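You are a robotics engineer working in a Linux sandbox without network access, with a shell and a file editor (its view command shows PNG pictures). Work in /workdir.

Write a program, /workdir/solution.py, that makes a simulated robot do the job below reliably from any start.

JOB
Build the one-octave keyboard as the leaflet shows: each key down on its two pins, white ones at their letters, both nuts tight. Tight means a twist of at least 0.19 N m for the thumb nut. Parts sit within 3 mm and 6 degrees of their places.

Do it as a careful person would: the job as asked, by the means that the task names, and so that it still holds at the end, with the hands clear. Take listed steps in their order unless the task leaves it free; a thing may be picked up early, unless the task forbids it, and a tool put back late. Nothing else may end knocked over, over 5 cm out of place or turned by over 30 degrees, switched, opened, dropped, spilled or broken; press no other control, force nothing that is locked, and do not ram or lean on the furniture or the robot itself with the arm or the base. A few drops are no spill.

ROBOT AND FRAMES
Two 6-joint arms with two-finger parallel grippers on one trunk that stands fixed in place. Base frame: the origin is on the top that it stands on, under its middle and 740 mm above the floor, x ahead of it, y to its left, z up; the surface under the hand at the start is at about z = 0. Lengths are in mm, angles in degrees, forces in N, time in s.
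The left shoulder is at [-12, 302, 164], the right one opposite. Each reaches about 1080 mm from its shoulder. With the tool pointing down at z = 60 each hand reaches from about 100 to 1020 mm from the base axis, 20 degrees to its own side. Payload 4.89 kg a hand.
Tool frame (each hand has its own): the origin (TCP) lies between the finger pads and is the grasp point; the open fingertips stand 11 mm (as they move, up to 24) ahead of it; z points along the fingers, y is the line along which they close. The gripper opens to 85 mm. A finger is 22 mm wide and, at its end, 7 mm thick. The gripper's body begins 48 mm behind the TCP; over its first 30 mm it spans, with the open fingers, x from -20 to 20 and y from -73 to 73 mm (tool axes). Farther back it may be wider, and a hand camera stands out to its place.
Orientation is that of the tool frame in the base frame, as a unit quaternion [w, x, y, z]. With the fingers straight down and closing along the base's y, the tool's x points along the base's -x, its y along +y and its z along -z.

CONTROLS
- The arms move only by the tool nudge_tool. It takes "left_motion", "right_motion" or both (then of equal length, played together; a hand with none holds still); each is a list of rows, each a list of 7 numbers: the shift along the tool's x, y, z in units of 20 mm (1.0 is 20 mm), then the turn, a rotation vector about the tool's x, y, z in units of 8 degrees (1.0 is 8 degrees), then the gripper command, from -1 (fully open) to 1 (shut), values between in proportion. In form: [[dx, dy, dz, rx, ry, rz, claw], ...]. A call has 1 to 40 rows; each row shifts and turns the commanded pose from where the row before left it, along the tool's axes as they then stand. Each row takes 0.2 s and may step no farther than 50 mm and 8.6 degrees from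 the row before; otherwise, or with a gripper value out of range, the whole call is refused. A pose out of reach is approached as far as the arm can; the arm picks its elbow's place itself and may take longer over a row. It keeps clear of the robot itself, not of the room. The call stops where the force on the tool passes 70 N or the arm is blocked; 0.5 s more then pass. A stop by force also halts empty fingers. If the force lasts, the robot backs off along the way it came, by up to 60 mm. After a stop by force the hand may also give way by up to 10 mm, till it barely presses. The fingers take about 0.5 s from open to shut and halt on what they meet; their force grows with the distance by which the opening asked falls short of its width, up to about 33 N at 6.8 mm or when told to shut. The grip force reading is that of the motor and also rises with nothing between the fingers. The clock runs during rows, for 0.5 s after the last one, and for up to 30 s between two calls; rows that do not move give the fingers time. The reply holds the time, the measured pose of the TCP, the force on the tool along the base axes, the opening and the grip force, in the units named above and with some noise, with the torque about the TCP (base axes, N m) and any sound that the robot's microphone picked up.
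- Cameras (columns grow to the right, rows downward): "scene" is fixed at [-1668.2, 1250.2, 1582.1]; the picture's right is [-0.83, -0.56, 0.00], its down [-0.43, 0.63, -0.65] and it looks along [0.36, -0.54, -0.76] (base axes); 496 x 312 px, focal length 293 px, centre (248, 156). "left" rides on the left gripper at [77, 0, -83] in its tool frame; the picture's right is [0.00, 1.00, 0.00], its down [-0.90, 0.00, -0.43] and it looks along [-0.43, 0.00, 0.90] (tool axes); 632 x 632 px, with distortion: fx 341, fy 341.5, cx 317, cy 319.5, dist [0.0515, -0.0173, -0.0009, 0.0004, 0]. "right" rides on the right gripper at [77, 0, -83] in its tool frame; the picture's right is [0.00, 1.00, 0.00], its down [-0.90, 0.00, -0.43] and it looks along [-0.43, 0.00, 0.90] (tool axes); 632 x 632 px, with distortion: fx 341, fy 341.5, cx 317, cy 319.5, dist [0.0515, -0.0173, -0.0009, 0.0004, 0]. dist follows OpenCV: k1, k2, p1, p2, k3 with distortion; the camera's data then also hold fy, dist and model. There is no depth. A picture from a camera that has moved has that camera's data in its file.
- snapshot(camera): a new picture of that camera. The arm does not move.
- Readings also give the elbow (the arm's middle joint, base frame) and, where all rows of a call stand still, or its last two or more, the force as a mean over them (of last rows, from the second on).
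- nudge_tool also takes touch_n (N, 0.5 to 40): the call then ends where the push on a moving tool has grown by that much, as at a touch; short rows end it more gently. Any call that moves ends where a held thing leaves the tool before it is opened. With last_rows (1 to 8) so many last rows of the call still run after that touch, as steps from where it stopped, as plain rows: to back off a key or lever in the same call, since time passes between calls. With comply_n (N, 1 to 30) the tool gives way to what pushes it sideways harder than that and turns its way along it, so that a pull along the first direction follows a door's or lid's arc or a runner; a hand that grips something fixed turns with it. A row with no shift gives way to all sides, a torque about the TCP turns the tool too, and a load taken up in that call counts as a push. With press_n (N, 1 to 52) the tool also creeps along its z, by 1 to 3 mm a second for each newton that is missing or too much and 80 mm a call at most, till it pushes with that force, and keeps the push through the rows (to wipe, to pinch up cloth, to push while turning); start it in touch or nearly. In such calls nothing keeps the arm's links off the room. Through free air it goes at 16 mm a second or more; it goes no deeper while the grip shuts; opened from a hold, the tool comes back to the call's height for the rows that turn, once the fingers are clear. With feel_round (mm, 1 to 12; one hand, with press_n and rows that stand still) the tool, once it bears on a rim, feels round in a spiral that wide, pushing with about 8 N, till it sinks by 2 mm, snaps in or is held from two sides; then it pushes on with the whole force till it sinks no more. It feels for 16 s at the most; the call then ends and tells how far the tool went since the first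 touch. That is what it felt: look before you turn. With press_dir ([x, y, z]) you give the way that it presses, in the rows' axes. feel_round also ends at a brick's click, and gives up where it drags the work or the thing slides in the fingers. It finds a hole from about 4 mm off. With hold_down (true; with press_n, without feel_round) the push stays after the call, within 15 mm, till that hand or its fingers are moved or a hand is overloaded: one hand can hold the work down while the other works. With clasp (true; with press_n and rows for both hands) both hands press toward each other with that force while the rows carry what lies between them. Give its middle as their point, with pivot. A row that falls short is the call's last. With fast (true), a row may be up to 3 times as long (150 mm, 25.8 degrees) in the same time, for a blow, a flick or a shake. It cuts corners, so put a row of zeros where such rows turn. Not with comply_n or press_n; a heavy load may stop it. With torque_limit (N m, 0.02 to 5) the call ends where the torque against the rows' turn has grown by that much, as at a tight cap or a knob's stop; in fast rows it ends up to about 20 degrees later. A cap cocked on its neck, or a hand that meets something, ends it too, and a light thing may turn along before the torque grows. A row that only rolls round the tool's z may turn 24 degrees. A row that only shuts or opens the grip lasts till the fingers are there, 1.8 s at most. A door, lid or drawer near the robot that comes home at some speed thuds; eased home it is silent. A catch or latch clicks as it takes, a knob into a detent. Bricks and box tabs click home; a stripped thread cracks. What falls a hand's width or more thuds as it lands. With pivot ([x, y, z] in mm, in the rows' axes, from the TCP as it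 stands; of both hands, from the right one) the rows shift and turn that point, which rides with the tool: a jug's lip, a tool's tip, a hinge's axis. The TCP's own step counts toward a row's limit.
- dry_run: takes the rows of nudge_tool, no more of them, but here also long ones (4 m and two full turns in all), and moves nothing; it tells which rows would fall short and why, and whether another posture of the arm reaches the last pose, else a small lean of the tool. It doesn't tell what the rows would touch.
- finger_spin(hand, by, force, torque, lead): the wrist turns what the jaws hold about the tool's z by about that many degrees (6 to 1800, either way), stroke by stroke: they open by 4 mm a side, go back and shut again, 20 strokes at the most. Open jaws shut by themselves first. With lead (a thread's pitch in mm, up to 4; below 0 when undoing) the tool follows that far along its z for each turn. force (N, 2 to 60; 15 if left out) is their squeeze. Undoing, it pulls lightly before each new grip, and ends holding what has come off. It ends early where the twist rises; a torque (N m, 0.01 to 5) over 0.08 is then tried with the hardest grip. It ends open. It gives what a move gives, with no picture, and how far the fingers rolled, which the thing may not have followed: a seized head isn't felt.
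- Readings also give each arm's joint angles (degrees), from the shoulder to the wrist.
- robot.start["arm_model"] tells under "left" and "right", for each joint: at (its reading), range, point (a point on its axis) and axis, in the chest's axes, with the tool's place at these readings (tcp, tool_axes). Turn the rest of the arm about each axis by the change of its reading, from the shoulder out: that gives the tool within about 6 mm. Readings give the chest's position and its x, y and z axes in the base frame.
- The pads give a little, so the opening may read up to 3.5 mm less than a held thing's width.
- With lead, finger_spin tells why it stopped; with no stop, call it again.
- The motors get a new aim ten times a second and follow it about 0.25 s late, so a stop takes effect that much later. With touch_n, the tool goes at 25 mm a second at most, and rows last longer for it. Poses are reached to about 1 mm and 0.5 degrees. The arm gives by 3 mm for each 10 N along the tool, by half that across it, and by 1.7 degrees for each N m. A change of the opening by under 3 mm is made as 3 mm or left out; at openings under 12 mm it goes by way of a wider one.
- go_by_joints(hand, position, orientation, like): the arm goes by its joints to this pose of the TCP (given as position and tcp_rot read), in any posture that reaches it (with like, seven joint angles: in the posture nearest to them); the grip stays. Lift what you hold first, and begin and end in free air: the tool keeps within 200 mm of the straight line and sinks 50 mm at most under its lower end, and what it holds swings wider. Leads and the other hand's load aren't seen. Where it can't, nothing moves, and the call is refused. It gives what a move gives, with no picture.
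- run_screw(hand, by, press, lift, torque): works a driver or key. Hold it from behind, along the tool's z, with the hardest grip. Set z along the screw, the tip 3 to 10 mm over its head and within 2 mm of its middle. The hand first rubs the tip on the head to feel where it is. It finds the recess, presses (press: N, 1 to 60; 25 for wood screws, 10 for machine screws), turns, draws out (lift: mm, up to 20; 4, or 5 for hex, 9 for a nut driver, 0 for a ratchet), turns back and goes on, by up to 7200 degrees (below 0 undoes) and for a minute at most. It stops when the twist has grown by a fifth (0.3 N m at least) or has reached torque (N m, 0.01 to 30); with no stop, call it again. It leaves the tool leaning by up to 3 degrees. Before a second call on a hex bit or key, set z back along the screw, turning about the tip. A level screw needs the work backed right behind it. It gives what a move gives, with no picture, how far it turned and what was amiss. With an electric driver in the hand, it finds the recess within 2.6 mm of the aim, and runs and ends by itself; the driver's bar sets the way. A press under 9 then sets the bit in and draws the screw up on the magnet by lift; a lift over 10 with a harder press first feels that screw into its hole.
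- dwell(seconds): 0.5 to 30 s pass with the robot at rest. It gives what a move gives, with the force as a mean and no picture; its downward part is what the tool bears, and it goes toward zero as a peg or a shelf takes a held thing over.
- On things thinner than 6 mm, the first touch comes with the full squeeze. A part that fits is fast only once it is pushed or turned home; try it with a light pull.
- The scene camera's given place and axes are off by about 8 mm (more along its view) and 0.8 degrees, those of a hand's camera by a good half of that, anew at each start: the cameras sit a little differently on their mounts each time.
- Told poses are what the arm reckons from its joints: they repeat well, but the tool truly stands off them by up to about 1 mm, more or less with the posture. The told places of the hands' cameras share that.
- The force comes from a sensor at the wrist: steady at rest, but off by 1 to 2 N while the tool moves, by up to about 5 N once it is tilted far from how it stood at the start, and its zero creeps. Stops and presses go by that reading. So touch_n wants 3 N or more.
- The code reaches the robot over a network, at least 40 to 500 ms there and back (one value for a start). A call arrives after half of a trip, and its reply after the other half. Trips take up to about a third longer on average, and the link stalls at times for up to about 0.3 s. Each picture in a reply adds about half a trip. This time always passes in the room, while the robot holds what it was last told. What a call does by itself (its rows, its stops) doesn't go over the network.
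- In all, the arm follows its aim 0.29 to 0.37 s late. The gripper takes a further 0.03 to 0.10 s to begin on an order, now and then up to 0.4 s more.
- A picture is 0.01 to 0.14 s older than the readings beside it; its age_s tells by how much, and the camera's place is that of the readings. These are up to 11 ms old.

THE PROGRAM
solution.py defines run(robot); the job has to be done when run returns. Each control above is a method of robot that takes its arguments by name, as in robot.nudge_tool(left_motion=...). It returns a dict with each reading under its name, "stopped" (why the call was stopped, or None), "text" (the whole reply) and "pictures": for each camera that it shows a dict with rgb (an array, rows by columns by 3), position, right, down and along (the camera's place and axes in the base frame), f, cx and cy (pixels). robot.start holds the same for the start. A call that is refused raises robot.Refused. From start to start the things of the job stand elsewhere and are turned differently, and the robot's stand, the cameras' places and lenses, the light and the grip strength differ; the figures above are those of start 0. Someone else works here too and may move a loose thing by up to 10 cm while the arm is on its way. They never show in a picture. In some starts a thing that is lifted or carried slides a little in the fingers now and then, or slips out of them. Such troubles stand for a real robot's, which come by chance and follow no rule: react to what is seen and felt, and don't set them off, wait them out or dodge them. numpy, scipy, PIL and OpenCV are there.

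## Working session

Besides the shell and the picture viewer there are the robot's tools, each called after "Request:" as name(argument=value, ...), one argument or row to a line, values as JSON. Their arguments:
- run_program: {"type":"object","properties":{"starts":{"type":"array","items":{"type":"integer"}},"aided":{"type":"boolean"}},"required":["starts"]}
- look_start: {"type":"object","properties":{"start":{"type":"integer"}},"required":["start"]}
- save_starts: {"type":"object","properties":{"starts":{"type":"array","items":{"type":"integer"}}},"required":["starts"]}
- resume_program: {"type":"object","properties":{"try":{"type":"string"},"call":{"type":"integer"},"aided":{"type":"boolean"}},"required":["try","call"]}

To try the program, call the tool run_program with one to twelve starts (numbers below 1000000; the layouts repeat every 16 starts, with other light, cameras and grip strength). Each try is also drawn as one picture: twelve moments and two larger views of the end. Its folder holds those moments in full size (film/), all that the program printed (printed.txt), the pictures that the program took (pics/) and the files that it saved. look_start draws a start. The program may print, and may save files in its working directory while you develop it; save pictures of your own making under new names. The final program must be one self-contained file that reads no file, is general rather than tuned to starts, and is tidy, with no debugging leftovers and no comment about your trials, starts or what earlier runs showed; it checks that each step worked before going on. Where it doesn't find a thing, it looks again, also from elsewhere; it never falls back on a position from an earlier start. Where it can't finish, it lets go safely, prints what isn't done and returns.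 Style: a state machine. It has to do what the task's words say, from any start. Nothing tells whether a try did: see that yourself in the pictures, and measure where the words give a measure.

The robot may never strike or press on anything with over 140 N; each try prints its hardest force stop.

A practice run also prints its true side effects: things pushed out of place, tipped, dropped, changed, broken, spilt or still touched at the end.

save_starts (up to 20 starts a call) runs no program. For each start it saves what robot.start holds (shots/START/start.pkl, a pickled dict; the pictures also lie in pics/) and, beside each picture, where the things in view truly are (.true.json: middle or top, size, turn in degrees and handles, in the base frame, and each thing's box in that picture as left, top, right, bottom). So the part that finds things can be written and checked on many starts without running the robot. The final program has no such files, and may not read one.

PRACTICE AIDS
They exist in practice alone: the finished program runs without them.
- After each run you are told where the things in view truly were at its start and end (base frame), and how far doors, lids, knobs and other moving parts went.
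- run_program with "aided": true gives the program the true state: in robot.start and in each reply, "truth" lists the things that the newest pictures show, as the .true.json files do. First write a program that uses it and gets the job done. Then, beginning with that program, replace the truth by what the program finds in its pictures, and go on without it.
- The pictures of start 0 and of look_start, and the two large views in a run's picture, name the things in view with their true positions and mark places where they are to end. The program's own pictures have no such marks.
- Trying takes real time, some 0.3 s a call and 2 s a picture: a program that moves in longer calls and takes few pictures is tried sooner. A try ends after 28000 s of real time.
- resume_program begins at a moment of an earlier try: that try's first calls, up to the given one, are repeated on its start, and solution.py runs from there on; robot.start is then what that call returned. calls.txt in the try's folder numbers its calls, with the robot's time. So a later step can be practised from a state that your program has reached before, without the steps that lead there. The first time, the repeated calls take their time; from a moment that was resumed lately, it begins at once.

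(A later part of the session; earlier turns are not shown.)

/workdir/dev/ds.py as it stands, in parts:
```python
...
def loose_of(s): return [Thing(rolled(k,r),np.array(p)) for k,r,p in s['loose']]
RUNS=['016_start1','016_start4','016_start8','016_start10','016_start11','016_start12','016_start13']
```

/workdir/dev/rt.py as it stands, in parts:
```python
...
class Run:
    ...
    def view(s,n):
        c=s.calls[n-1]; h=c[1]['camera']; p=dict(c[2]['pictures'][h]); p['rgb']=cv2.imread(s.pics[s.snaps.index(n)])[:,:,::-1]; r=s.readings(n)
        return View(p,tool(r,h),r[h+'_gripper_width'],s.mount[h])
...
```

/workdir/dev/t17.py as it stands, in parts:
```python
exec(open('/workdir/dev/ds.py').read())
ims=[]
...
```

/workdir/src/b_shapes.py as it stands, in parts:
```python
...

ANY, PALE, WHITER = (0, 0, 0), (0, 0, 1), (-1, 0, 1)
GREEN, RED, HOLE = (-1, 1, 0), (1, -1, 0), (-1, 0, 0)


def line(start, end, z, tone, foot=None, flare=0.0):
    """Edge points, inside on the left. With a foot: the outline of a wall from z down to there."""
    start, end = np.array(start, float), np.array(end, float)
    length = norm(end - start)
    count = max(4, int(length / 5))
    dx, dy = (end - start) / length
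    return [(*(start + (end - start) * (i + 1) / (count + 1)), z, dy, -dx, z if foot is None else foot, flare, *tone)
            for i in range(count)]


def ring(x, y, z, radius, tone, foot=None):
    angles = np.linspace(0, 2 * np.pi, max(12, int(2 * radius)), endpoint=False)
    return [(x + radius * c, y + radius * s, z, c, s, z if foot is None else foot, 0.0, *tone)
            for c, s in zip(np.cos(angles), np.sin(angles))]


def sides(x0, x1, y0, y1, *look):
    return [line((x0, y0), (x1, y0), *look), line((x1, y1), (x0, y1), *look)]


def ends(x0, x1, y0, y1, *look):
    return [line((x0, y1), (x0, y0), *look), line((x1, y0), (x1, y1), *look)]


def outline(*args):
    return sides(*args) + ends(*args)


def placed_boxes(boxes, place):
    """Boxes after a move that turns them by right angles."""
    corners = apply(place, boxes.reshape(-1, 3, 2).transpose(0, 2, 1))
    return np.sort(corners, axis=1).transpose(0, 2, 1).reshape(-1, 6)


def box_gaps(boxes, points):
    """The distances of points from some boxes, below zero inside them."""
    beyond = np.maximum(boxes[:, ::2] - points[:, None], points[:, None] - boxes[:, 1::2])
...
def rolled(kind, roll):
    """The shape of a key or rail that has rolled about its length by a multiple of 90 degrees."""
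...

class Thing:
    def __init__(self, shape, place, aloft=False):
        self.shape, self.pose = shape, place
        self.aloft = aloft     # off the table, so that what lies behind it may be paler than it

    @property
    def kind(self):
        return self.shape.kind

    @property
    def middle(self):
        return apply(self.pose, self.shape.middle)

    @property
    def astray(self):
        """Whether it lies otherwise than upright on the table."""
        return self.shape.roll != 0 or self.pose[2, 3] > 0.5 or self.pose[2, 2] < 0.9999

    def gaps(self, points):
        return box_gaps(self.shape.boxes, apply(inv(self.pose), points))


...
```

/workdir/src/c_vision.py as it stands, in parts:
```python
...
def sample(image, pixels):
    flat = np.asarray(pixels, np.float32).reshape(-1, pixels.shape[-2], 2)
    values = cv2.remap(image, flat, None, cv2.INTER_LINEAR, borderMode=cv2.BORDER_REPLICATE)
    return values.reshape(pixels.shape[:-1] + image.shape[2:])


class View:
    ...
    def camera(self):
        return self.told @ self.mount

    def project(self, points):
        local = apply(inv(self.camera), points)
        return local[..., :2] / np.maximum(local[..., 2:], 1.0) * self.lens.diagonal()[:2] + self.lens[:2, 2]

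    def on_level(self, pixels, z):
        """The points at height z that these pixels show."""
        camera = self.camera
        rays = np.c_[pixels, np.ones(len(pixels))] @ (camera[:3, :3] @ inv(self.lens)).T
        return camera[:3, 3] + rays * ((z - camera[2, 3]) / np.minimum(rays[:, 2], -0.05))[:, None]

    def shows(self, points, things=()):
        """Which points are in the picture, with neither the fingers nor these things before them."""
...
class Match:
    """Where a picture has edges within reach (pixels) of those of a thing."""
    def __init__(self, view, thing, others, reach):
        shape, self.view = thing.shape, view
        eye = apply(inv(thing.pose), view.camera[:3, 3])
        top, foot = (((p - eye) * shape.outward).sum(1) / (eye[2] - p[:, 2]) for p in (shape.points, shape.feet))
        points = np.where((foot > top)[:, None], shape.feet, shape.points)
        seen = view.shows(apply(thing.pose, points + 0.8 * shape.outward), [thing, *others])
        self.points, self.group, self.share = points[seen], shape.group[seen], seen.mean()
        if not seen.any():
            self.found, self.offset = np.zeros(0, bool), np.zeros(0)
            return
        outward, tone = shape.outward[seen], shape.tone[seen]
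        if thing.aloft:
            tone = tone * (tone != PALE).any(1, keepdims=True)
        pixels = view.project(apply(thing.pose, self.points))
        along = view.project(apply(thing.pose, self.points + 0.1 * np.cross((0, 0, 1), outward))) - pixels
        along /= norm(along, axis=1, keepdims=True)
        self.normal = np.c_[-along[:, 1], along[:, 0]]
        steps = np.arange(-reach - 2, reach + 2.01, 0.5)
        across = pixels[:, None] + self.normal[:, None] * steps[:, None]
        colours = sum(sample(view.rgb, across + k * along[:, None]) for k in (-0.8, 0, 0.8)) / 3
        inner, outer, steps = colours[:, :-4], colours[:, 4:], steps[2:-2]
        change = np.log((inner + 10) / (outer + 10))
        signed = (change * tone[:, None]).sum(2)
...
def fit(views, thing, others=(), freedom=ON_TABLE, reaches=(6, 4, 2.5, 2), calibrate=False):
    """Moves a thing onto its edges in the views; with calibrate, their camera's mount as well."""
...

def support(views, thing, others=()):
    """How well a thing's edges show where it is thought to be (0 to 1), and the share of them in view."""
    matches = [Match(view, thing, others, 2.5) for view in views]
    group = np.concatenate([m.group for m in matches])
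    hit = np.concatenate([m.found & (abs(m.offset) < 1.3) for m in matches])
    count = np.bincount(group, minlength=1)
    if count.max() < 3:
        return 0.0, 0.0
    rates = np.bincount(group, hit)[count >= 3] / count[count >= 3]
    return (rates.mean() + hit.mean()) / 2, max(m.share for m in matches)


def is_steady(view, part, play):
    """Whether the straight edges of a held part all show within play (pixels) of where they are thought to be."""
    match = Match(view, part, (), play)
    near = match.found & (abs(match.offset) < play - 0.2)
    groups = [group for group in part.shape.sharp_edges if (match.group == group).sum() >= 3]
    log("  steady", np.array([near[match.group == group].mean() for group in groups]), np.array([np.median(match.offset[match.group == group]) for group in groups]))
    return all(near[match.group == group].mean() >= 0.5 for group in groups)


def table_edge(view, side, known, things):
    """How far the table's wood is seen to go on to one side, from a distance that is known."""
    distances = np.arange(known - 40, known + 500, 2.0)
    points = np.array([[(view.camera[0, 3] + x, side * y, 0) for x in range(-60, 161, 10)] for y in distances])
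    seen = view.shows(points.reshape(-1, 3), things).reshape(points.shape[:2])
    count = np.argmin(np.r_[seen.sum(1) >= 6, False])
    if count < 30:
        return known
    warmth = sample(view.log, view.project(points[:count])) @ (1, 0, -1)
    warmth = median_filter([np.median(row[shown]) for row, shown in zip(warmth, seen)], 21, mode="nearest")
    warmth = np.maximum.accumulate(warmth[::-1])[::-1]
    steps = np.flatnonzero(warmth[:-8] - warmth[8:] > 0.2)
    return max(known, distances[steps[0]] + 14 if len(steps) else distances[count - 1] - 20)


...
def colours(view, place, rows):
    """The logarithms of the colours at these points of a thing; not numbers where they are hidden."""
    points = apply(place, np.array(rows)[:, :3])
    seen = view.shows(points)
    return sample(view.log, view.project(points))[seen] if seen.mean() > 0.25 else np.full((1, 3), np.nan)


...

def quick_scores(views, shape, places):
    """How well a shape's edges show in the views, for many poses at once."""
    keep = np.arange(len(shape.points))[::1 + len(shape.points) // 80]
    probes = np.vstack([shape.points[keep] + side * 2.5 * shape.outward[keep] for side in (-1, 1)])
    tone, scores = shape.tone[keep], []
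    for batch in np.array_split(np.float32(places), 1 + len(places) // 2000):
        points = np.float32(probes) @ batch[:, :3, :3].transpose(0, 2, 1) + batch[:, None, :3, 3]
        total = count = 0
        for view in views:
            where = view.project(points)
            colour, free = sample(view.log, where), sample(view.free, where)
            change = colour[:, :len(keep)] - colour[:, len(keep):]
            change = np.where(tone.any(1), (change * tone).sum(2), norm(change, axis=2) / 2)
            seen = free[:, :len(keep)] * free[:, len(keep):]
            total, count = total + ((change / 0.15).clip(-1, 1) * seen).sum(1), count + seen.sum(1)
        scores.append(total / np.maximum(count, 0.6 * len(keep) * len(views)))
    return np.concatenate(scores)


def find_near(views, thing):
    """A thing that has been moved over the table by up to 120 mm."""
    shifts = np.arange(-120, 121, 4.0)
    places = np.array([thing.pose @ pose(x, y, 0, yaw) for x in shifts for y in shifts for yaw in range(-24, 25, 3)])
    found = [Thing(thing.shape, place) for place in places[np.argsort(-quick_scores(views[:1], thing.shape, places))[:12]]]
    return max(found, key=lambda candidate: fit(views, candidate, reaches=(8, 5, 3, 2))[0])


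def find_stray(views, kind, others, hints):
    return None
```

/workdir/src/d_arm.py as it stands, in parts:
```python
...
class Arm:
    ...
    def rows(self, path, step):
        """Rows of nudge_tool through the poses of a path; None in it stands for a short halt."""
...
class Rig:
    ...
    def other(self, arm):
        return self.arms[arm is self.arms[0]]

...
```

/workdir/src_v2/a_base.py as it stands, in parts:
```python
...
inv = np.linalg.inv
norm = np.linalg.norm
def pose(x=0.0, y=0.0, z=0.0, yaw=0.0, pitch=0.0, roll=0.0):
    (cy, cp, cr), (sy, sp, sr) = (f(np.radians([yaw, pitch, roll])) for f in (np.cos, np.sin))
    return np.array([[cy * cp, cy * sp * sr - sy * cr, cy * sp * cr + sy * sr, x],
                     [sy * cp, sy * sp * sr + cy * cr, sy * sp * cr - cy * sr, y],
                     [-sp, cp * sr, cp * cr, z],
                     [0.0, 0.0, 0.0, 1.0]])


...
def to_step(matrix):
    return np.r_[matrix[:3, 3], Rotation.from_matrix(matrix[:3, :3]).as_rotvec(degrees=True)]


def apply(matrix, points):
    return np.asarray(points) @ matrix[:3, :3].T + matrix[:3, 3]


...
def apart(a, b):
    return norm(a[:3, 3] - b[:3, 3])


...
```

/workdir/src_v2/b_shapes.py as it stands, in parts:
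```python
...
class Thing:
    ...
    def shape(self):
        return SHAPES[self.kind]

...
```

View /workdir/v/s1.png

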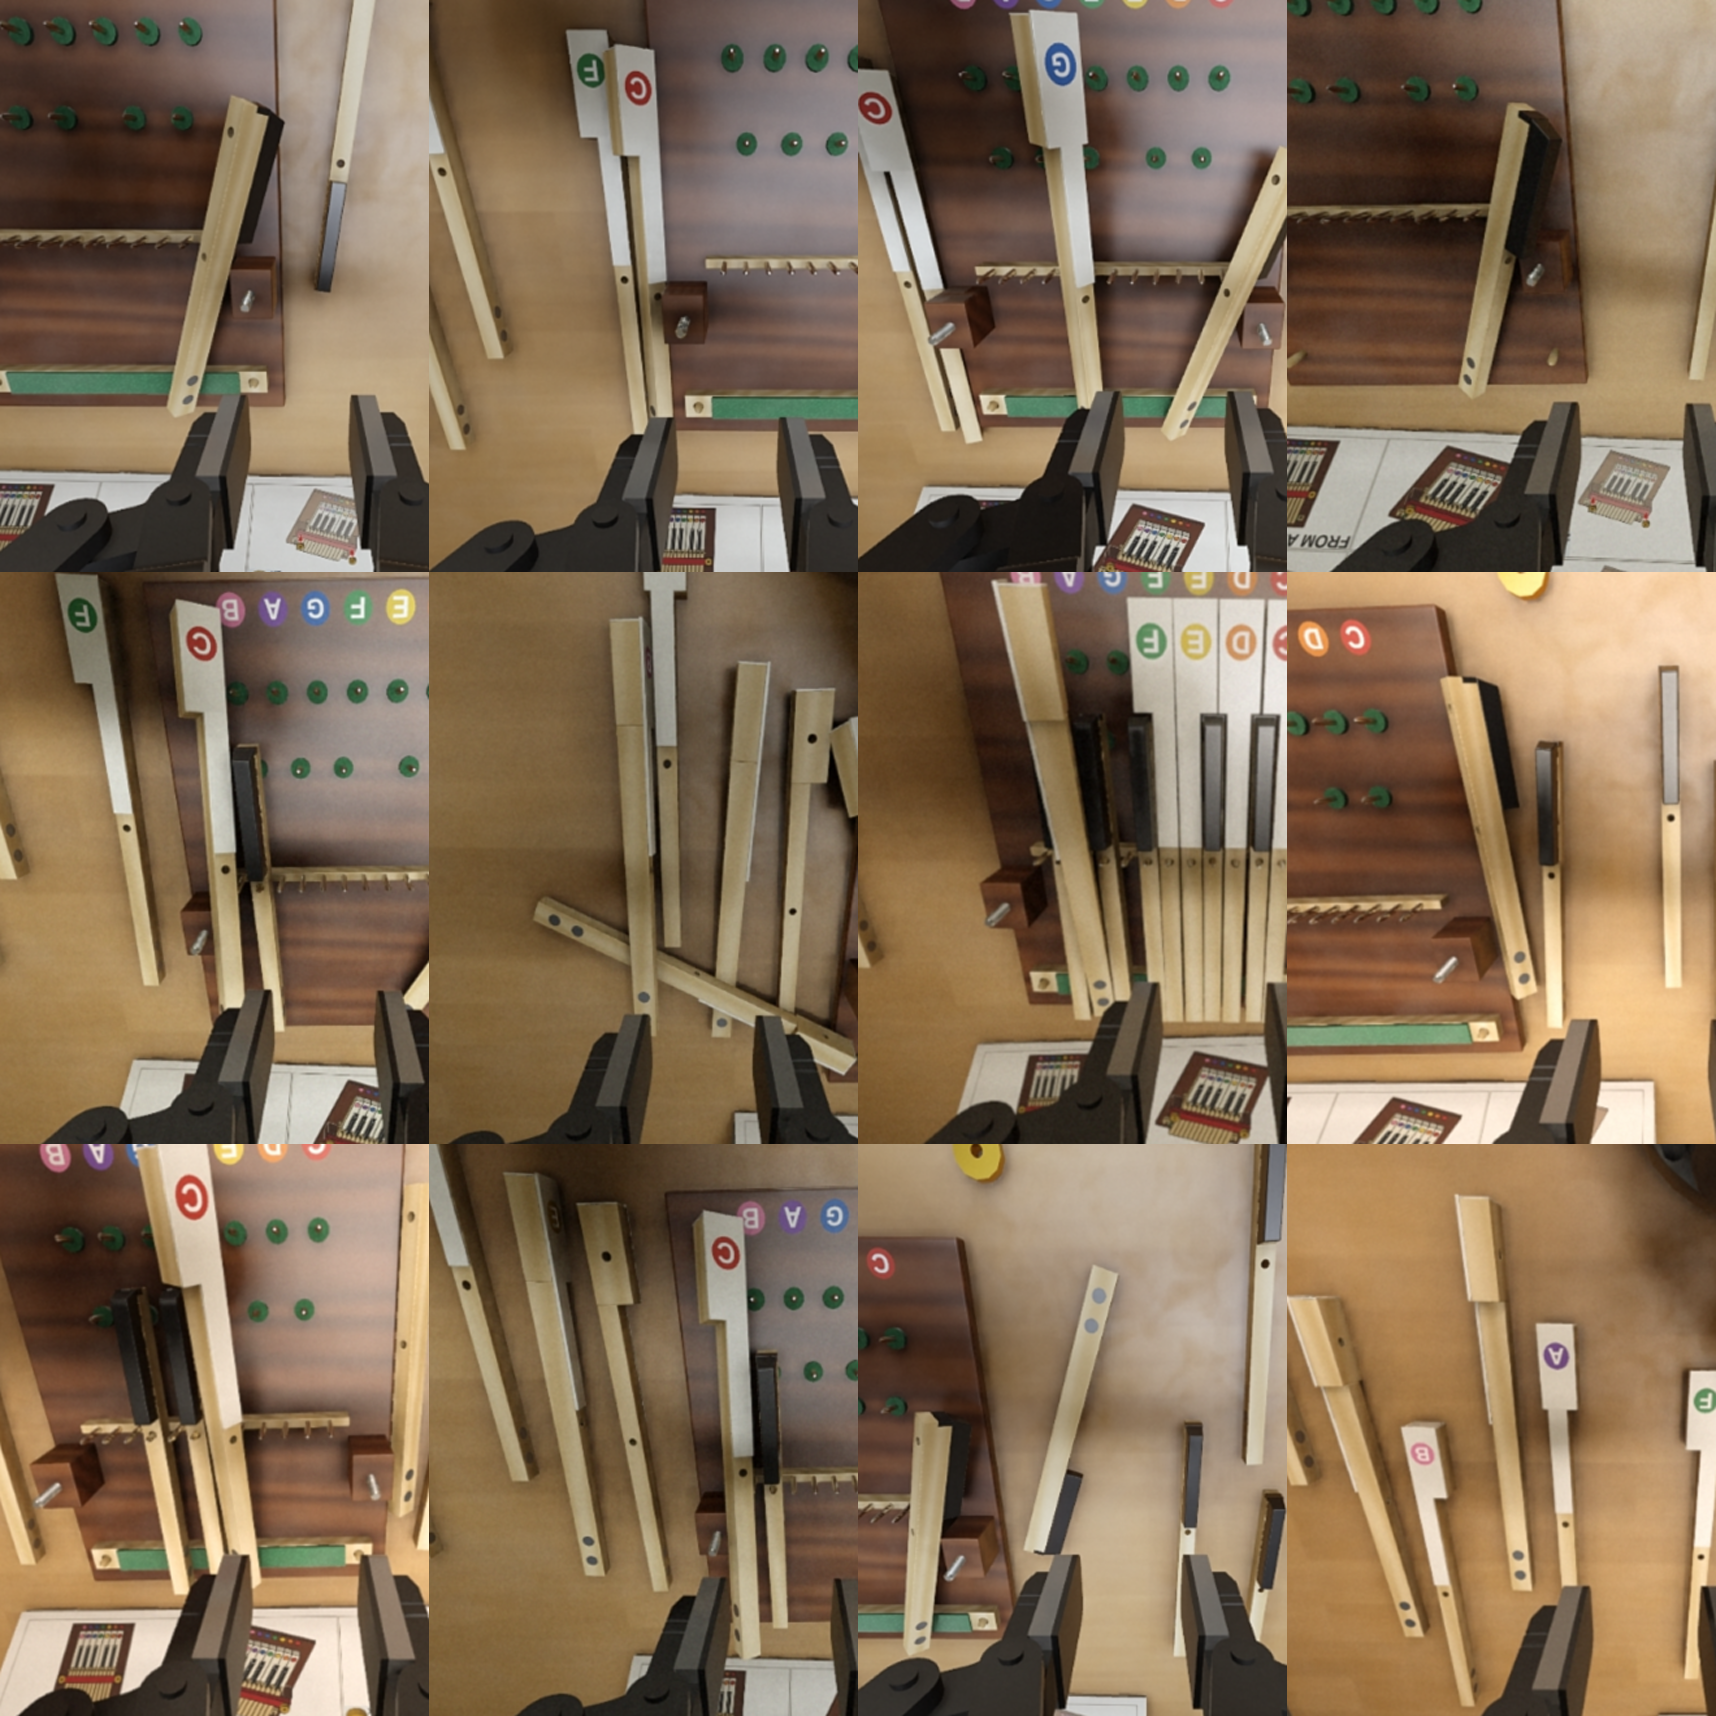

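```bash
cd /workdir/dev && cat > t18.py <<'E'
exec(open('/workdir/dev/ds.py').read())
def rect(v,T,f,x0,x1,a0,a1,sc=6):
    X,A=np.meshgrid(np.arange(x0,x1,1/sc),np.arange(a1,a0,-1/sc))
    im=sample(v.rgb,v.project(apply(T,np.stack(f(X,A),-1)))).astype(np.uint8).copy()
    for x in range(int(np.ceil(x0/10))*10,int(x1),10): cv2.line(im,(int((x-x0)*sc),0),(int((x-x0)*sc),8),(255,0,0)); cv2.putText(im,str(x),(int((x-x0)*sc)-8,20),0,.35,(0,0,255))
    for a in range(int(np.ceil(a0/4))*4,int(a1),4): cv2.line(im,(0,int((a1-a)*sc)),(8,int((a1-a)*sc)),(255,0,0)); cv2.putText(im,str(a),(10,int((a1-a)*sc)+4),0,.35,(0,0,255))
    return im
def loc(name,n,kind,roll,c,yaws,pitch=0):
    r=Run('016_start'+name); vs=[r.view(k) for k in (n-4,n-2,n)]; sh=rolled(kind,roll)
    P=np.array([pose(c[0]+dx,c[1]+dy,c[2],yaw,pitch)@pose(*-sh.middle) for dx in range(-6,7,2) for dy in range(-6,7,2) for yaw in yaws])
    t=Thing(sh,P[quick_scores(vs,sh,P).argmax()]); q=fit(vs,t,freedom=(9,9,5,3,3,3)); print(q,t.middle,to_step(t.pose)[3:]); return vs,t
ims=[]
vs,t=loc('8',207,'F',180,(318,-447,9),np.arange(-6,7.)); T=t.pose@t.shape.turn
ims.append(rect(vs[2],T,lambda x,a:(x,a,0*x),-145,135,-20,16))
vs,t=loc('11',322,'D',90,(334,91,9),np.arange(-6,7.),1); T=t.pose@t.shape.turn
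ims.append(rect(vs[2],T,lambda x,a:(x,0*x+6.45,a),-145,135,-8,28))
ims.append(rect(Run('016_start11').view(314),T,lambda x,a:(x,0*x+6.45,a),-145,135,-8,28))
for roll in (90,270):
    vs,t=loc('1',88,'sharp',roll,(267,-118,6),np.r_[-22:-10:1.,158:170:1.]); T=t.pose@t.shape.turn
    ims.append(rect(vs[0],T,lambda x,a:(x,0*x+5.85*(1 if roll==90 else -1),a),-145,135,-6,34))
cv2.imwrite('/workdir/v/s1.png',np.vstack(ims)[:,:,::-1])
E
python3 t18.py
```

```text
(np.float64(0.944088319088319), np.float64(1.0)) [ 317.55 -448.41    7.89] [0.86 0.77 1.76]
(np.float64(0.9311994113318616), np.float64(0.9310344827586207)) [333.81  90.42   8.82] [-0.99  1.17 -0.1 ]
(np.float64(0.8884920634920634), np.float64(0.9484536082474226)) [ 266.95 -117.01    6.07] [  0.18  -0.16 161.78]
(np.float64(0.6787032156035846), np.float64(0.9690721649484536)) [ 266.96 -116.9     6.33] [  1.15  -0.23 -18.21]
```

View /workdir/v/s1.png

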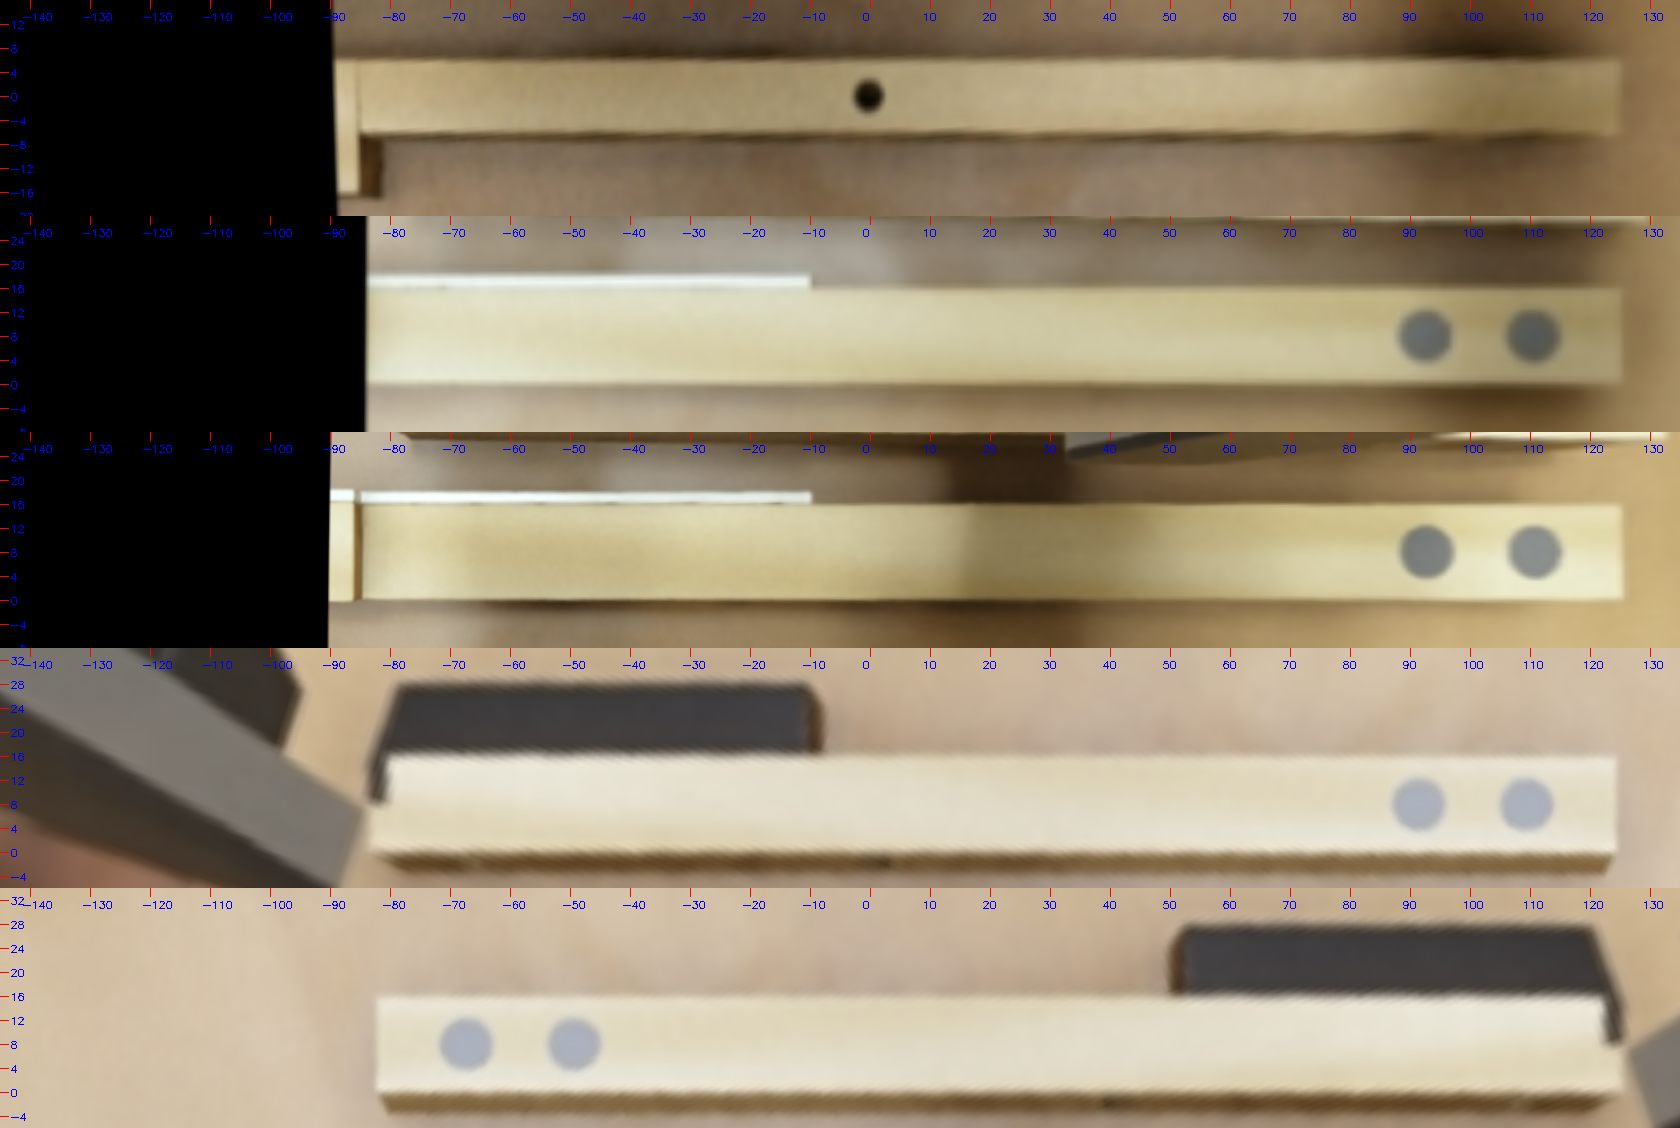

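```bash
cd /workdir && cp -r src src_v3 && python3 - <<'E'
s=open('src/b_shapes.py').read()
a=s.index('ANY, PALE'); b=s.index('class Thing:')
new='''ANY, PALE, WHITER = (0, 0, 0), (0, 0, 1), (-1, 0, 1)
GREEN, RED, DARK = (-1, 1, 0), (1, -1, 0), (-1, 0, 0)


def edge_point(x, y, z, outward, tone, foot=None, flare=0.0):
    """A point on an edge of a level face: its place, the foot of the wall under it, two normals and its tone."""
    foot = (x + flare * outward[0], y + flare * outward[1], z if foot is None else foot)
    return (x, y, z), foot, (*outward, 0), (0, 0, 1), tone


def line(start, end, z, *look):
    """Edge points with the inside on their left."""
    length = norm(np.subtract(end, start))
    dx, dy = np.subtract(end, start) / length
    return np.array([edge_point(x, y, z, (dy, -dx), *look) for x, y in np.linspace(start, end, 2 + max(4, int(length / 5)))[1:-1]])


def ring(x, y, z, radius, *look):
    angles = np.linspace(0, 2 * np.pi, max(12, int(2 * radius)), endpoint=False)
    return np.array([edge_point(x + radius * c, y + radius * s, z, (c, s), *look) for c, s in zip(np.cos(angles), np.sin(angles))])


def sides(x0, x1, y0, y1, *look):
    return [line((x0, y0), (x1, y0), *look), line((x1, y1), (x0, y1), *look)]


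def ends(x0, x1, y0, y1, *look):
    return [line((x0, y1), (x0, y0), *look), line((x1, y0), (x1, y1), *look)]


def outline(*args):
    return sides(*args) + ends(*args)


def placed_edges(edges, place):
    return [np.hstack([apply(place, edge[:, :2]), edge[:, 2:4] @ place[:3, :3].T, edge[:, 4:]]) for edge in edges]


def placed_boxes(boxes, place):
    """Boxes after a move that turns them by right angles."""
    corners = apply(place, boxes.reshape(-1, 3, 2).transpose(0, 2, 1))
    return np.sort(corners, axis=1).transpose(0, 2, 1).reshape(-1, 6)


def box_gaps(boxes, points):
    """The distances of points from some boxes, below zero inside them."""
    beyond = np.maximum(boxes[:, ::2] - points[:, None], points[:, None] - boxes[:, 1::2])
    return (norm(beyond.clip(0), axis=2) + beyond.max(2).clip(max=0)).min(1)


class Shape:
    """Boxes (x0, x1, y0, y1, z0, z1) that fill a thing, the edges that it shows, and the dark spots on its top."""

    def __init__(self, kind, boxes, edges, spots=(), width=0.0, height=0.0, tones=(), marks=()):
        self.kind, self.boxes, self.edges, self.spots = kind, np.array(boxes, float), edges, np.array(spots, float)
        self.width, self.height = width, height     # where the fingers take it
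        self.tones, self.marks = tones, marks     # of its boxes; round marks (roll, middle, radius) on all its faces
        self.opening = round(width + (13 if kind == "nut" else 9))
        self.roll, self.turn = 0, np.eye(4)     # how it lies, and the move from upright to that
        self.points, self.feet, self.outward, self.face, self.tone = np.vstack(edges).transpose(1, 0, 2)
        self.edge = np.repeat(np.arange(len(edges)), [len(edge) for edge in edges])
        self.crosswise = abs(self.outward[:, 0]) > 0.6
        self.low, self.high = self.boxes[:, ::2].min(0), self.boxes[:, 1::2].max(0)
        self.middle = (self.low + self.high) / 2
        self.hull = np.array([(x, y, z) for x0, x1, y0, y1, z0, z1 in self.boxes
                              for x in np.linspace(x0, x1, 2 + int((x1 - x0) / 25))
                              for y in (y0, y1) for z in (z0, z1)])


NOTES = tuple("CDEFGAB")
KEYS = (*NOTES, "sharp")
HEAD_Y = {note: (3 - i) * 23.5 for i, note in enumerate(NOTES)}
TAIL_Y = dict(zip(NOTES, (75.2, 47.0, 18.8, 5.04, -21.82, -48.68, -75.54)))
SHARP_Y = (61.1, 32.9, -8.39, -35.25, -62.11)
DISC_HUE = dict(zip(NOTES, (0, 27, 52, 140, 215, 275, 330)))
DISC_X, WHITE_PIN_X, SHARP_PIN_X, STUD_X, STUD_Y, PEG_X = -118.0, -110.0, -68.0, 30.0, 100.0, 105.0
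PRESS_AT = {**{note: (-115, 95) for note in NOTES}, "sharp": (-60, 95),
            "felt rail": (-75, 75), "stop rail": (-75, 75), "nut": (0,)}
BOARD_Z, KEY_Z, PIN_Z, POST_Z, STUD_Z, PEG_Z, RAIL_Z = 16.0, 30.0, 56.0, 52.0, 77.0, 36.0, 66.0


def key_tail(half):
    return sides(0, 125, -half, half, 16, PALE) + [line((125, -half), (125, half), 16, PALE), ring(0, 0, 16, 2.35, DARK)]


def key_marks(half, front_hole):
    """A key's holes and the lead weights in its tail."""
    return ([(0, (0, 0, 16), 2.35), (180, (0, 0, 0), 2.35), (180, (*front_hole, 0), 2.35)]
            + [(roll, (x, y, 8), 4.4) for x in (92.5, 110.5) for roll, y in ((90, half), (270, -half))])


def white_key(note):
    half, head = 6.45 if note in "CDE" else 6.1, HEAD_Y[note] - TAIL_Y[note]
    right, left = head - 11.15, head + 11.15
    return Shape(
        note, [(-85, 125, -half, half, 0, 16), (-137, -85, right, left, 0, 16),
               (-85, -10, -half, half, 16, 18), (-137, -85, right, left, 16, 18)],
        sides(-137, -85, right, left, 18, PALE) + sides(-85, -10, -half, half, 18, PALE) + key_tail(half)
        + [line((-10, -half), (-10, half), 18, WHITER), line((-137, left), (-137, right), 18, PALE)],
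        [(0, 0, 16)], 2 * half, 16, (ANY, ANY, WHITER, WHITER), key_marks(half, (WHITE_PIN_X, head)))


def sharp_key():
    return Shape(
        "sharp", [(-82, 125, -5.85, 5.85, 0, 16), (-79, -10, -4.8, 4.8, 16, 28.7)],
        sides(-79, -10, -4.6, 4.6, 28.7, DARK, 16, 0.9) + key_tail(5.85)
        + [line((-10, -4.3), (-10, 4.3), 28.7, DARK, 16), line((-78.7, 4.3), (-78.7, -4.3), 28.7, ANY)],
        [(0, 0, 16)], 11.7, 16, (ANY, DARK), key_marks(5.85, (SHARP_PIN_X, 0)))


def any_key():
    """A key of which only the tail has been seen."""
    return Shape("key", [(-83, 125, -6.1, 6.1, 0, 16)], key_tail(6.1), [(0, 0, 16)])


def felt_rail():
    return Shape(
        "felt rail", [(-106, 106, -9, 9, 0, 11), (-86, 86, -9, 9, 11, 14)],
        outline(-86, 86, -8.85, 8.85, 13.5, GREEN) + ends(-106, 106, -9, 9, 11, PALE)
        + [ring(x, 0, 11, 3.6, DARK) for x in (-96, 96)],
        [(96, 0, 11)], 18.0, 14, (ANY, GREEN), [(roll, (x, 0, z), 3.6) for x in (-96, 96) for roll, z in ((0, 11), (180, 0))])


def stop_rail():
    return Shape(
        "stop rail", [(-114, 114, -11, 11, 0, 14)],
        outline(-114, 114, -11, 11, 14, RED, 0) + [ring(x, 0, 14, 3.65, DARK) for x in (-100, 100)],
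        [(100, 0, 14)], 22.0, 14, (ANY,), [(roll, (x, 0, z), 3.65) for x in (-100, 100) for roll, z in ((0, 14), (180, 0))])


def thumb_nut():
    return Shape("nut", [(-12, 12, -12, 12, 0, 13)],
                 np.array_split(ring(0, 0, 13, 12.7, ANY), 4) + [ring(0, 0, 13, 3.1, DARK)], [(0, 0, 13)], 25.1, 13)


def key_frame():
    pins = [(WHITE_PIN_X, y) for y in HEAD_Y.values()] + [(SHARP_PIN_X, y) for y in SHARP_Y]
    boxes = [(-164.3, 134, -117.3, 117.3, 0, BOARD_Z), (-2.6, 2.6, -87.6, 87.6, BOARD_Z, KEY_Z),
             (-1.8, 1.8, -78, 78, KEY_Z, PIN_Z)] + [(x - 1.8, x + 1.8, y - 1.8, y + 1.8, 20, 38) for x, y in pins]
    edges = outline(*boxes[0][:4], BOARD_Z, ANY, 0) + outline(*boxes[1][:4], KEY_Z, PALE, BOARD_Z)
    edges += [ring(-151, y, BOARD_Z, 8, ANY) for y in HEAD_Y.values()]
    edges += [ring(x, y, 19.6, 6.05, GREEN, BOARD_Z) for x, y in pins]
    for side in (-1, 1):
        post = (14.1, 45.9, *sorted((88.3 * side, 114 * side)))
        edges += outline(*post, POST_Z, ANY)
        boxes += [(*post, BOARD_Z, POST_Z),
                  (STUD_X - 3, STUD_X + 3, STUD_Y * side - 3, STUD_Y * side + 3, POST_Z, STUD_Z),
                  (PEG_X - 3, PEG_X + 3, 96 * side - 3, 96 * side + 3, BOARD_Z, PEG_Z)]
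    return Shape("frame", boxes, edges, [(*pins[i], 20) for i in (1, 5, 9)])


SHAPES = {shape.kind: shape for shape in (*map(white_key, NOTES), any_key(), sharp_key(), felt_rail(), stop_rail(),
                                          thumb_nut(), key_frame())}


def assembly(seats):
    """The shape of the frame with the parts of these seats on it."""
    boxes, edges = list(SHAPES["frame"].boxes), list(SHAPES["frame"].edges)
    for seat in seats:
        boxes += list(placed_boxes(seat.shape.boxes, seat.pose))
        edges += placed_edges(seat.shape.edges, seat.pose)
    return Shape("frame", boxes, edges)


@lru_cache(maxsize=None)
def all_round(kind):
    """The shape of a key or rail with the edges of all four of its long faces."""
    shape, edges = SHAPES[kind], []
    for roll in (0, 90, 180, 270):
        turn = pose(roll=roll)
        boxes = placed_boxes(shape.boxes, turn)
        face = [ring(*apply(turn, middle), radius, DARK) for at, middle, radius in shape.marks if at == roll]
        for (x0, x1, y0, y1, _, top), tone in zip(boxes, shape.tones):
            alike = boxes[[other == tone for other in shape.tones]]
            for edge in outline(x0, x1, y0, y1, top, tone):
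                step = edge[:, 2] - (0, 0, 0.5)
                shown = (box_gaps(alike, edge[:, 0] + step) > 0) & (box_gaps(boxes, edge[:, 0] - step) > 0)
                face += [edge[shown]] if shown.any() else []
        edges += placed_edges(face, inv(turn))
    return Shape(kind, shape.boxes, edges)


@lru_cache(maxsize=None)
def rolled(kind, roll):
    """The shape of a key or rail that has rolled about its length by a multiple of 90 degrees."""
    upright = SHAPES[kind]
    if roll == 0:
        return upright
    width, height = (upright.width, upright.height)[::1 if roll == 180 else -1]
    turn = pose(z=height / 2, roll=roll) @ pose(z=-upright.height / 2)
    shape = Shape(kind, placed_boxes(upright.boxes, turn), placed_edges(all_round(kind).edges, turn), (), width, height)
    shape.roll, shape.turn = roll, turn
    return shape


'''
s=s[:a]+new+s[b:]
open('src/b_shapes.py','w').write(s)

s=open('src/c_vision.py').read()
def rep(a,b):
    global s
    assert s.count(a)==1,a
    s=s.replace(a,b)
rep('''        top, foot = (((p - eye) * shape.outward).sum(1) / (eye[2] - p[:, 2]) for p in (shape.points, shape.feet))
        points = np.where((foot > top)[:, None], shape.feet, shape.points)
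        seen = view.shows(apply(thing.pose, points + 0.8 * shape.outward), [thing, *others])
        self.points, self.group, self.share = points[seen], shape.group[seen], seen.mean()
''','''        top, foot = (((p - eye) * shape.outward).sum(1) / ((eye - p) * shape.face).sum(1) for p in (shape.points, shape.feet))
        points = np.where((foot > top)[:, None], shape.feet, shape.points)
        facing = ((eye - points) * shape.face).sum(1) > 0.25 * norm(eye - points, axis=1)
        seen = facing & view.shows(apply(thing.pose, points + 0.8 * shape.outward), [thing, *others])
        self.points, self.edge, self.crosswise = points[seen], shape.edge[seen], shape.crosswise[seen]
        self.share = seen.sum() / max(facing.sum(), 1)
''')
rep("outward, tone = shape.outward[seen], shape.tone[seen]","tangent, tone = np.cross(shape.face, shape.outward)[seen], shape.tone[seen]")
rep("0.1 * np.cross((0, 0, 1), outward)","0.1 * tangent")
a=s.index('def support('); b=s.index('def table_edge')
s=s[:a]+'''def support(views, thing, others=()):
    """How well a thing's edges, along and across it, show where it is thought to be (0 to 1); their share in view."""
    matches = [Match(view, thing, others, 2.5) for view in views]
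    crosswise = np.concatenate([m.crosswise for m in matches])
    hit = np.concatenate([m.found & (abs(m.offset) < 1.3) for m in matches])
    if len(hit) < 6:
        return 0.0, 0.0
    across, along = ((hit[some].sum() + hit.mean()) / (some.sum() + 1) for some in (crosswise, ~crosswise))
    return np.sqrt(across * along), max(m.share for m in matches)


'''+s[b:]
s=s.replace('HOLE','DARK').replace('match.group','match.edge').replace("np.array(rows)[:, :3]","rows[:, 0]")
a=s.index('def quick_scores')
s=s[:a]+'''def quick_scores(views, shape, places):
    """How well a shape's edges show in the views, for many poses at once."""
    keep = np.concatenate([some[::1 + len(some) // 70] for some in map(np.flatnonzero, (shape.crosswise, ~shape.crosswise))])
    points, outward, face, tone = (np.float32(rows[keep]) for rows in (shape.points, shape.outward, shape.face, shape.tone))
    sorts, scores = np.float32([shape.crosswise[keep], ~shape.crosswise[keep]]).T, []
    for batch in np.array_split(np.float32(places), 1 + len(places) // 1000):
        turns = batch[:, :3, :3].transpose(0, 2, 1)
        inner, outer = ((points + side * 2.2 * outward) @ turns + batch[:, None, :3, 3] for side in (-1, 1))
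        total = count = 0
        for view in views:
            rays = np.float32(view.camera[:3, 3]) - inner
            facing = np.einsum("ijk,ijk->ij", rays, face @ turns) > 0.25 * norm(rays[:, :1], axis=2)
            pixels = view.project(inner), view.project(outer)
            change = sample(view.log, pixels[0]) - sample(view.log, pixels[1])
            change = np.where(tone.any(1), np.einsum("ijk,jk->ij", change, tone), abs(change) @ np.float32([0.3] * 3) - 0.05)
            seen = facing * sample(view.free, pixels[0]) * sample(view.free, pixels[1])
            total, count = total + ((change / 0.15).clip(-0.3, 1) * seen) @ sorts, count + (0.7 * seen + 0.3 * facing) @ sorts
        scores.append((total / (count + 1)).mean(1))
    return np.concatenate(scores)


def distinct(places, scores, count):
    """The best poses, leaving out those close to a better one."""
    chosen = []
    for place in places[np.argsort(-scores)[:100 * count]]:
        if len(chosen) < count and all(apart(place, other) > 7 or norm(place[:3, :3] - other[:3, :3]) > 0.5 for other in chosen):
            chosen.append(place)
    return chosen


def find_near(views, thing, others, xs, ys, yaws):
    """Moves a thing to where it shows best, among these shifts and turns. Returns how well it does."""
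    places = thing.pose @ np.array([pose(x, y, 0, yaw) for x in xs for y in ys for yaw in yaws])
    found = [Thing(thing.shape, place) for place in [thing.pose, *distinct(places, quick_scores(views, thing.shape, places), 5)]]
    qualities = [fit(views, candidate, others, reaches=(8, 5, 3, 2))[0] for candidate in found]
    thing.pose = found[np.argmax(qualities)].pose
    return max(qualities)


def long_edges(views, others):
    """Long straight edges that the views agree on and that belong to no known thing: poses with x along them."""
    heights, shares = np.arange(2.0, 112, 2), np.linspace(0.05, 0.95, 10)[:, None]
    first, second = np.nonzero(abs(heights - heights[:, None]) < 70)
    found = []
    for view in views:
        grey = (view.log @ np.float32([0, 25, 25]) - 100).clip(0, 255).astype(np.uint8)
        segments = cv2.createLineSegmentDetector().detect(grey)[0].reshape(-1, 2, 2)
        segments = segments[(sample(view.free, segments[:, :1] * (1 - shares) + segments[:, 1:] * shares) > 0.5).mean(1) > 0.75]
        for segment in sorted(segments, key=lambda ends: -norm(ends[1] - ends[0]))[:60]:
            starts, stops = np.array([view.on_level(segment, z) for z in heights]).transpose(1, 0, 2)
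            points = np.float32(starts[first, None] * (1 - shares) + stops[second, None] * shares)
            way = points[:, -1] - points[:, 0]
            length = norm(way, axis=1)
            if length[0] < 40 or points[0, :, 0].min() > LEAFLET_X + 20:
                continue
            across = 1.6 * np.float32([-way[0, 1], way[0, 0], 0]) / length[0]
            flanks = [np.concatenate([sample(v.log, v.project(points + side * across)) for side in (-1, 1)], 2)
                      for v in views]
            flanks = np.array(flanks).reshape(len(views), *points.shape[:2], 2, 3)
            contrast = (flanks[..., 0, :] - flanks[..., 1, :]).mean(3)
            seen = np.array([sample(v.free, v.project(points)) for v in views])
            strength = ((abs(contrast) / 0.25).clip(0, 1) * seen).sum(2) / (seen.sum(2) + 1)
            unlike = (abs(flanks - flanks[views.index(view)]).mean(4).min(3).clip(0, 0.5) * seen).sum(2) / (seen.sum(2) + 1)
            score = (strength - unlike).mean(0) * (abs(way[:, 2]) < 0.5 * length)
            for _ in range(3):
                best = score.argmax()
                gaps = np.min([points[best, :, 2], *(thing.gaps(points[best]) for thing in others)], 0)
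                if np.median(gaps) > 2:
                    x, y, z = way[best] / length[best]
                    found.append((score[best] + min(length[best], 150) / 1000,
                                  pose(*points[best].mean(0), *np.degrees([np.arctan2(y, x), -np.arcsin(z)]))))
                score *= abs(first - first[best]) + abs(second - second[best]) > 5
    lines = []
    for _, place in sorted(found, key=lambda pair: -pair[0]):
        if all(norm(apply(inv(other) @ place, [(-30, 0, 0), (30, 0, 0)])[:, 1:], axis=1).max() > 3 for other in lines):
            lines.append(place)
    return lines


def poses_along(views, shape, edge):
    """The likeliest poses of a key or rail that has this long edge, and their scores."""
    x0, x1, y0, y1, z0, z1 = shape.boxes[0]
    places = edge @ np.array([pose(0, 0, 0, yaw, 0, roll) @ pose(-(x0 + x1) / 2, -y, -z) for roll in range(0, 360, 12)
                              for yaw in (0, 180) for y in (y0, y1) for z in (z0, z1)])
    stem = shape.lengthwise
    places = places[np.argsort(-quick_scores(views, stem, places))[:16]]
    places = (places[:, None] @ np.array([pose(x) for x in np.arange(-110, 111, 3.0)])).reshape(-1, 4, 4)
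    return places, quick_scores(views, shape, places)


def find_stray(views, kind, others, hints):
    return None
'''
open('src/c_vision.py','w').write(s)
E
cat dev/vt.py; cat dev/t9.py | head -30
```

```text
import sys,pickle,glob,time
sys.path.insert(0,'/workdir/dev')
from show import load,sheet
exec(''.join(open(f).read() for f in sorted(glob.glob('/workdir/src/[abc]_*.py'))))
np.set_printoptions(suppress=True,linewidth=200,precision=2)
def tool(rep,h):
    T=pose(*rep[h+'_position']); q=rep[h+'_tcp_rot']; T[:3,:3]=Rotation.from_quat([*q[1:],q[0]]).as_matrix(); return T
def mkview(rep,mount,h=None):
    h=h or rep['hand']; return View(rep['pictures'][h],tool(rep,h),rep[h+'_gripper_width'],mount)
def draw(v,things,sc=1.,others=()):
    im=v.rgb.astype(np.uint8).copy(); im[v.free<.5]=im[v.free<.5]*.7+(0,0,60)
    im=cv2.resize(im,None,fx=sc,fy=sc,interpolation=cv2.INTER_CUBIC)
    for t in things:
        m=Match(v,t,[o for o in others if o is not t],2.5)
        if len(m.points):
            for u,ok in zip((v.project(apply(t.pose,m.points))+.5)*sc-.5,m.found&(abs(m.offset)<1.3)): cv2.circle(im,tuple(int(x*16) for x in u),14,(0,255,255) if ok else (255,0,255),-1,cv2.LINE_AA,4)
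        u=v.project(t.middle)*sc
        if abs(u).max()<3000: cv2.putText(im,t.kind,(int(u[0]),int(u[1])),0,.5,(0,0,255),2)
    return im
from vt import *
import rt
from scipy.ndimage import median_filter
def table_edge(view,side,known,things):
    x=view.camera[0,3]
    ys=side*np.arange(known-40,known+500,2.0)
    points=np.array([[(x+dx,y,0) for dx in range(-60,161,10)] for y in ys])
    seen=view.shows(points.reshape(-1,3),things).reshape(points.shape[:2])
    colour=sample(view.log,view.project(points))
    count=np.argmin(np.r_[seen.sum(1)>=6,False])
    if count<30: return known,None
    profile=median_filter([np.median(c[s],0) for c,s in zip(colour[:count],seen)],(21,1),mode='nearest')
    drop=(profile[:-8]-profile[8:])@(1,0,-1)
    return ys[:count],drop
for s in (0,1,2,3,5,6,7,9):
    L=dict(load(f'006_start{s}')); mount,F=pickle.load(open(f'cal{s}.pk','rb')); F=Thing('frame',F)
    for n in ('R0','R1','R2','K0','K1'):
        v=mkview(L[n],mount); ys,d=table_edge(v,-1,520,[F])
        if d is None: continue
        k=np.argmax(d); first=np.argmax(d>0.12)
        print(s,n,v.camera[:3,3].round(),'limit',ys[-1],'max drop',d[k].round(2),'at',ys[k+4],'first',ys[first+4] if d.max()>.12 else None,'other',np.delete(d,range(max(0,k-10),min(len(d),k+10))).max().round(2))
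r=rt.Run('011')
for n in (13,15):
    ys,d=table_edge(r.view(n),-1,520,[]); k=np.argmax(d); print(d[k],ys[k+4],ys[np.argmax(d>.12)+4])
```

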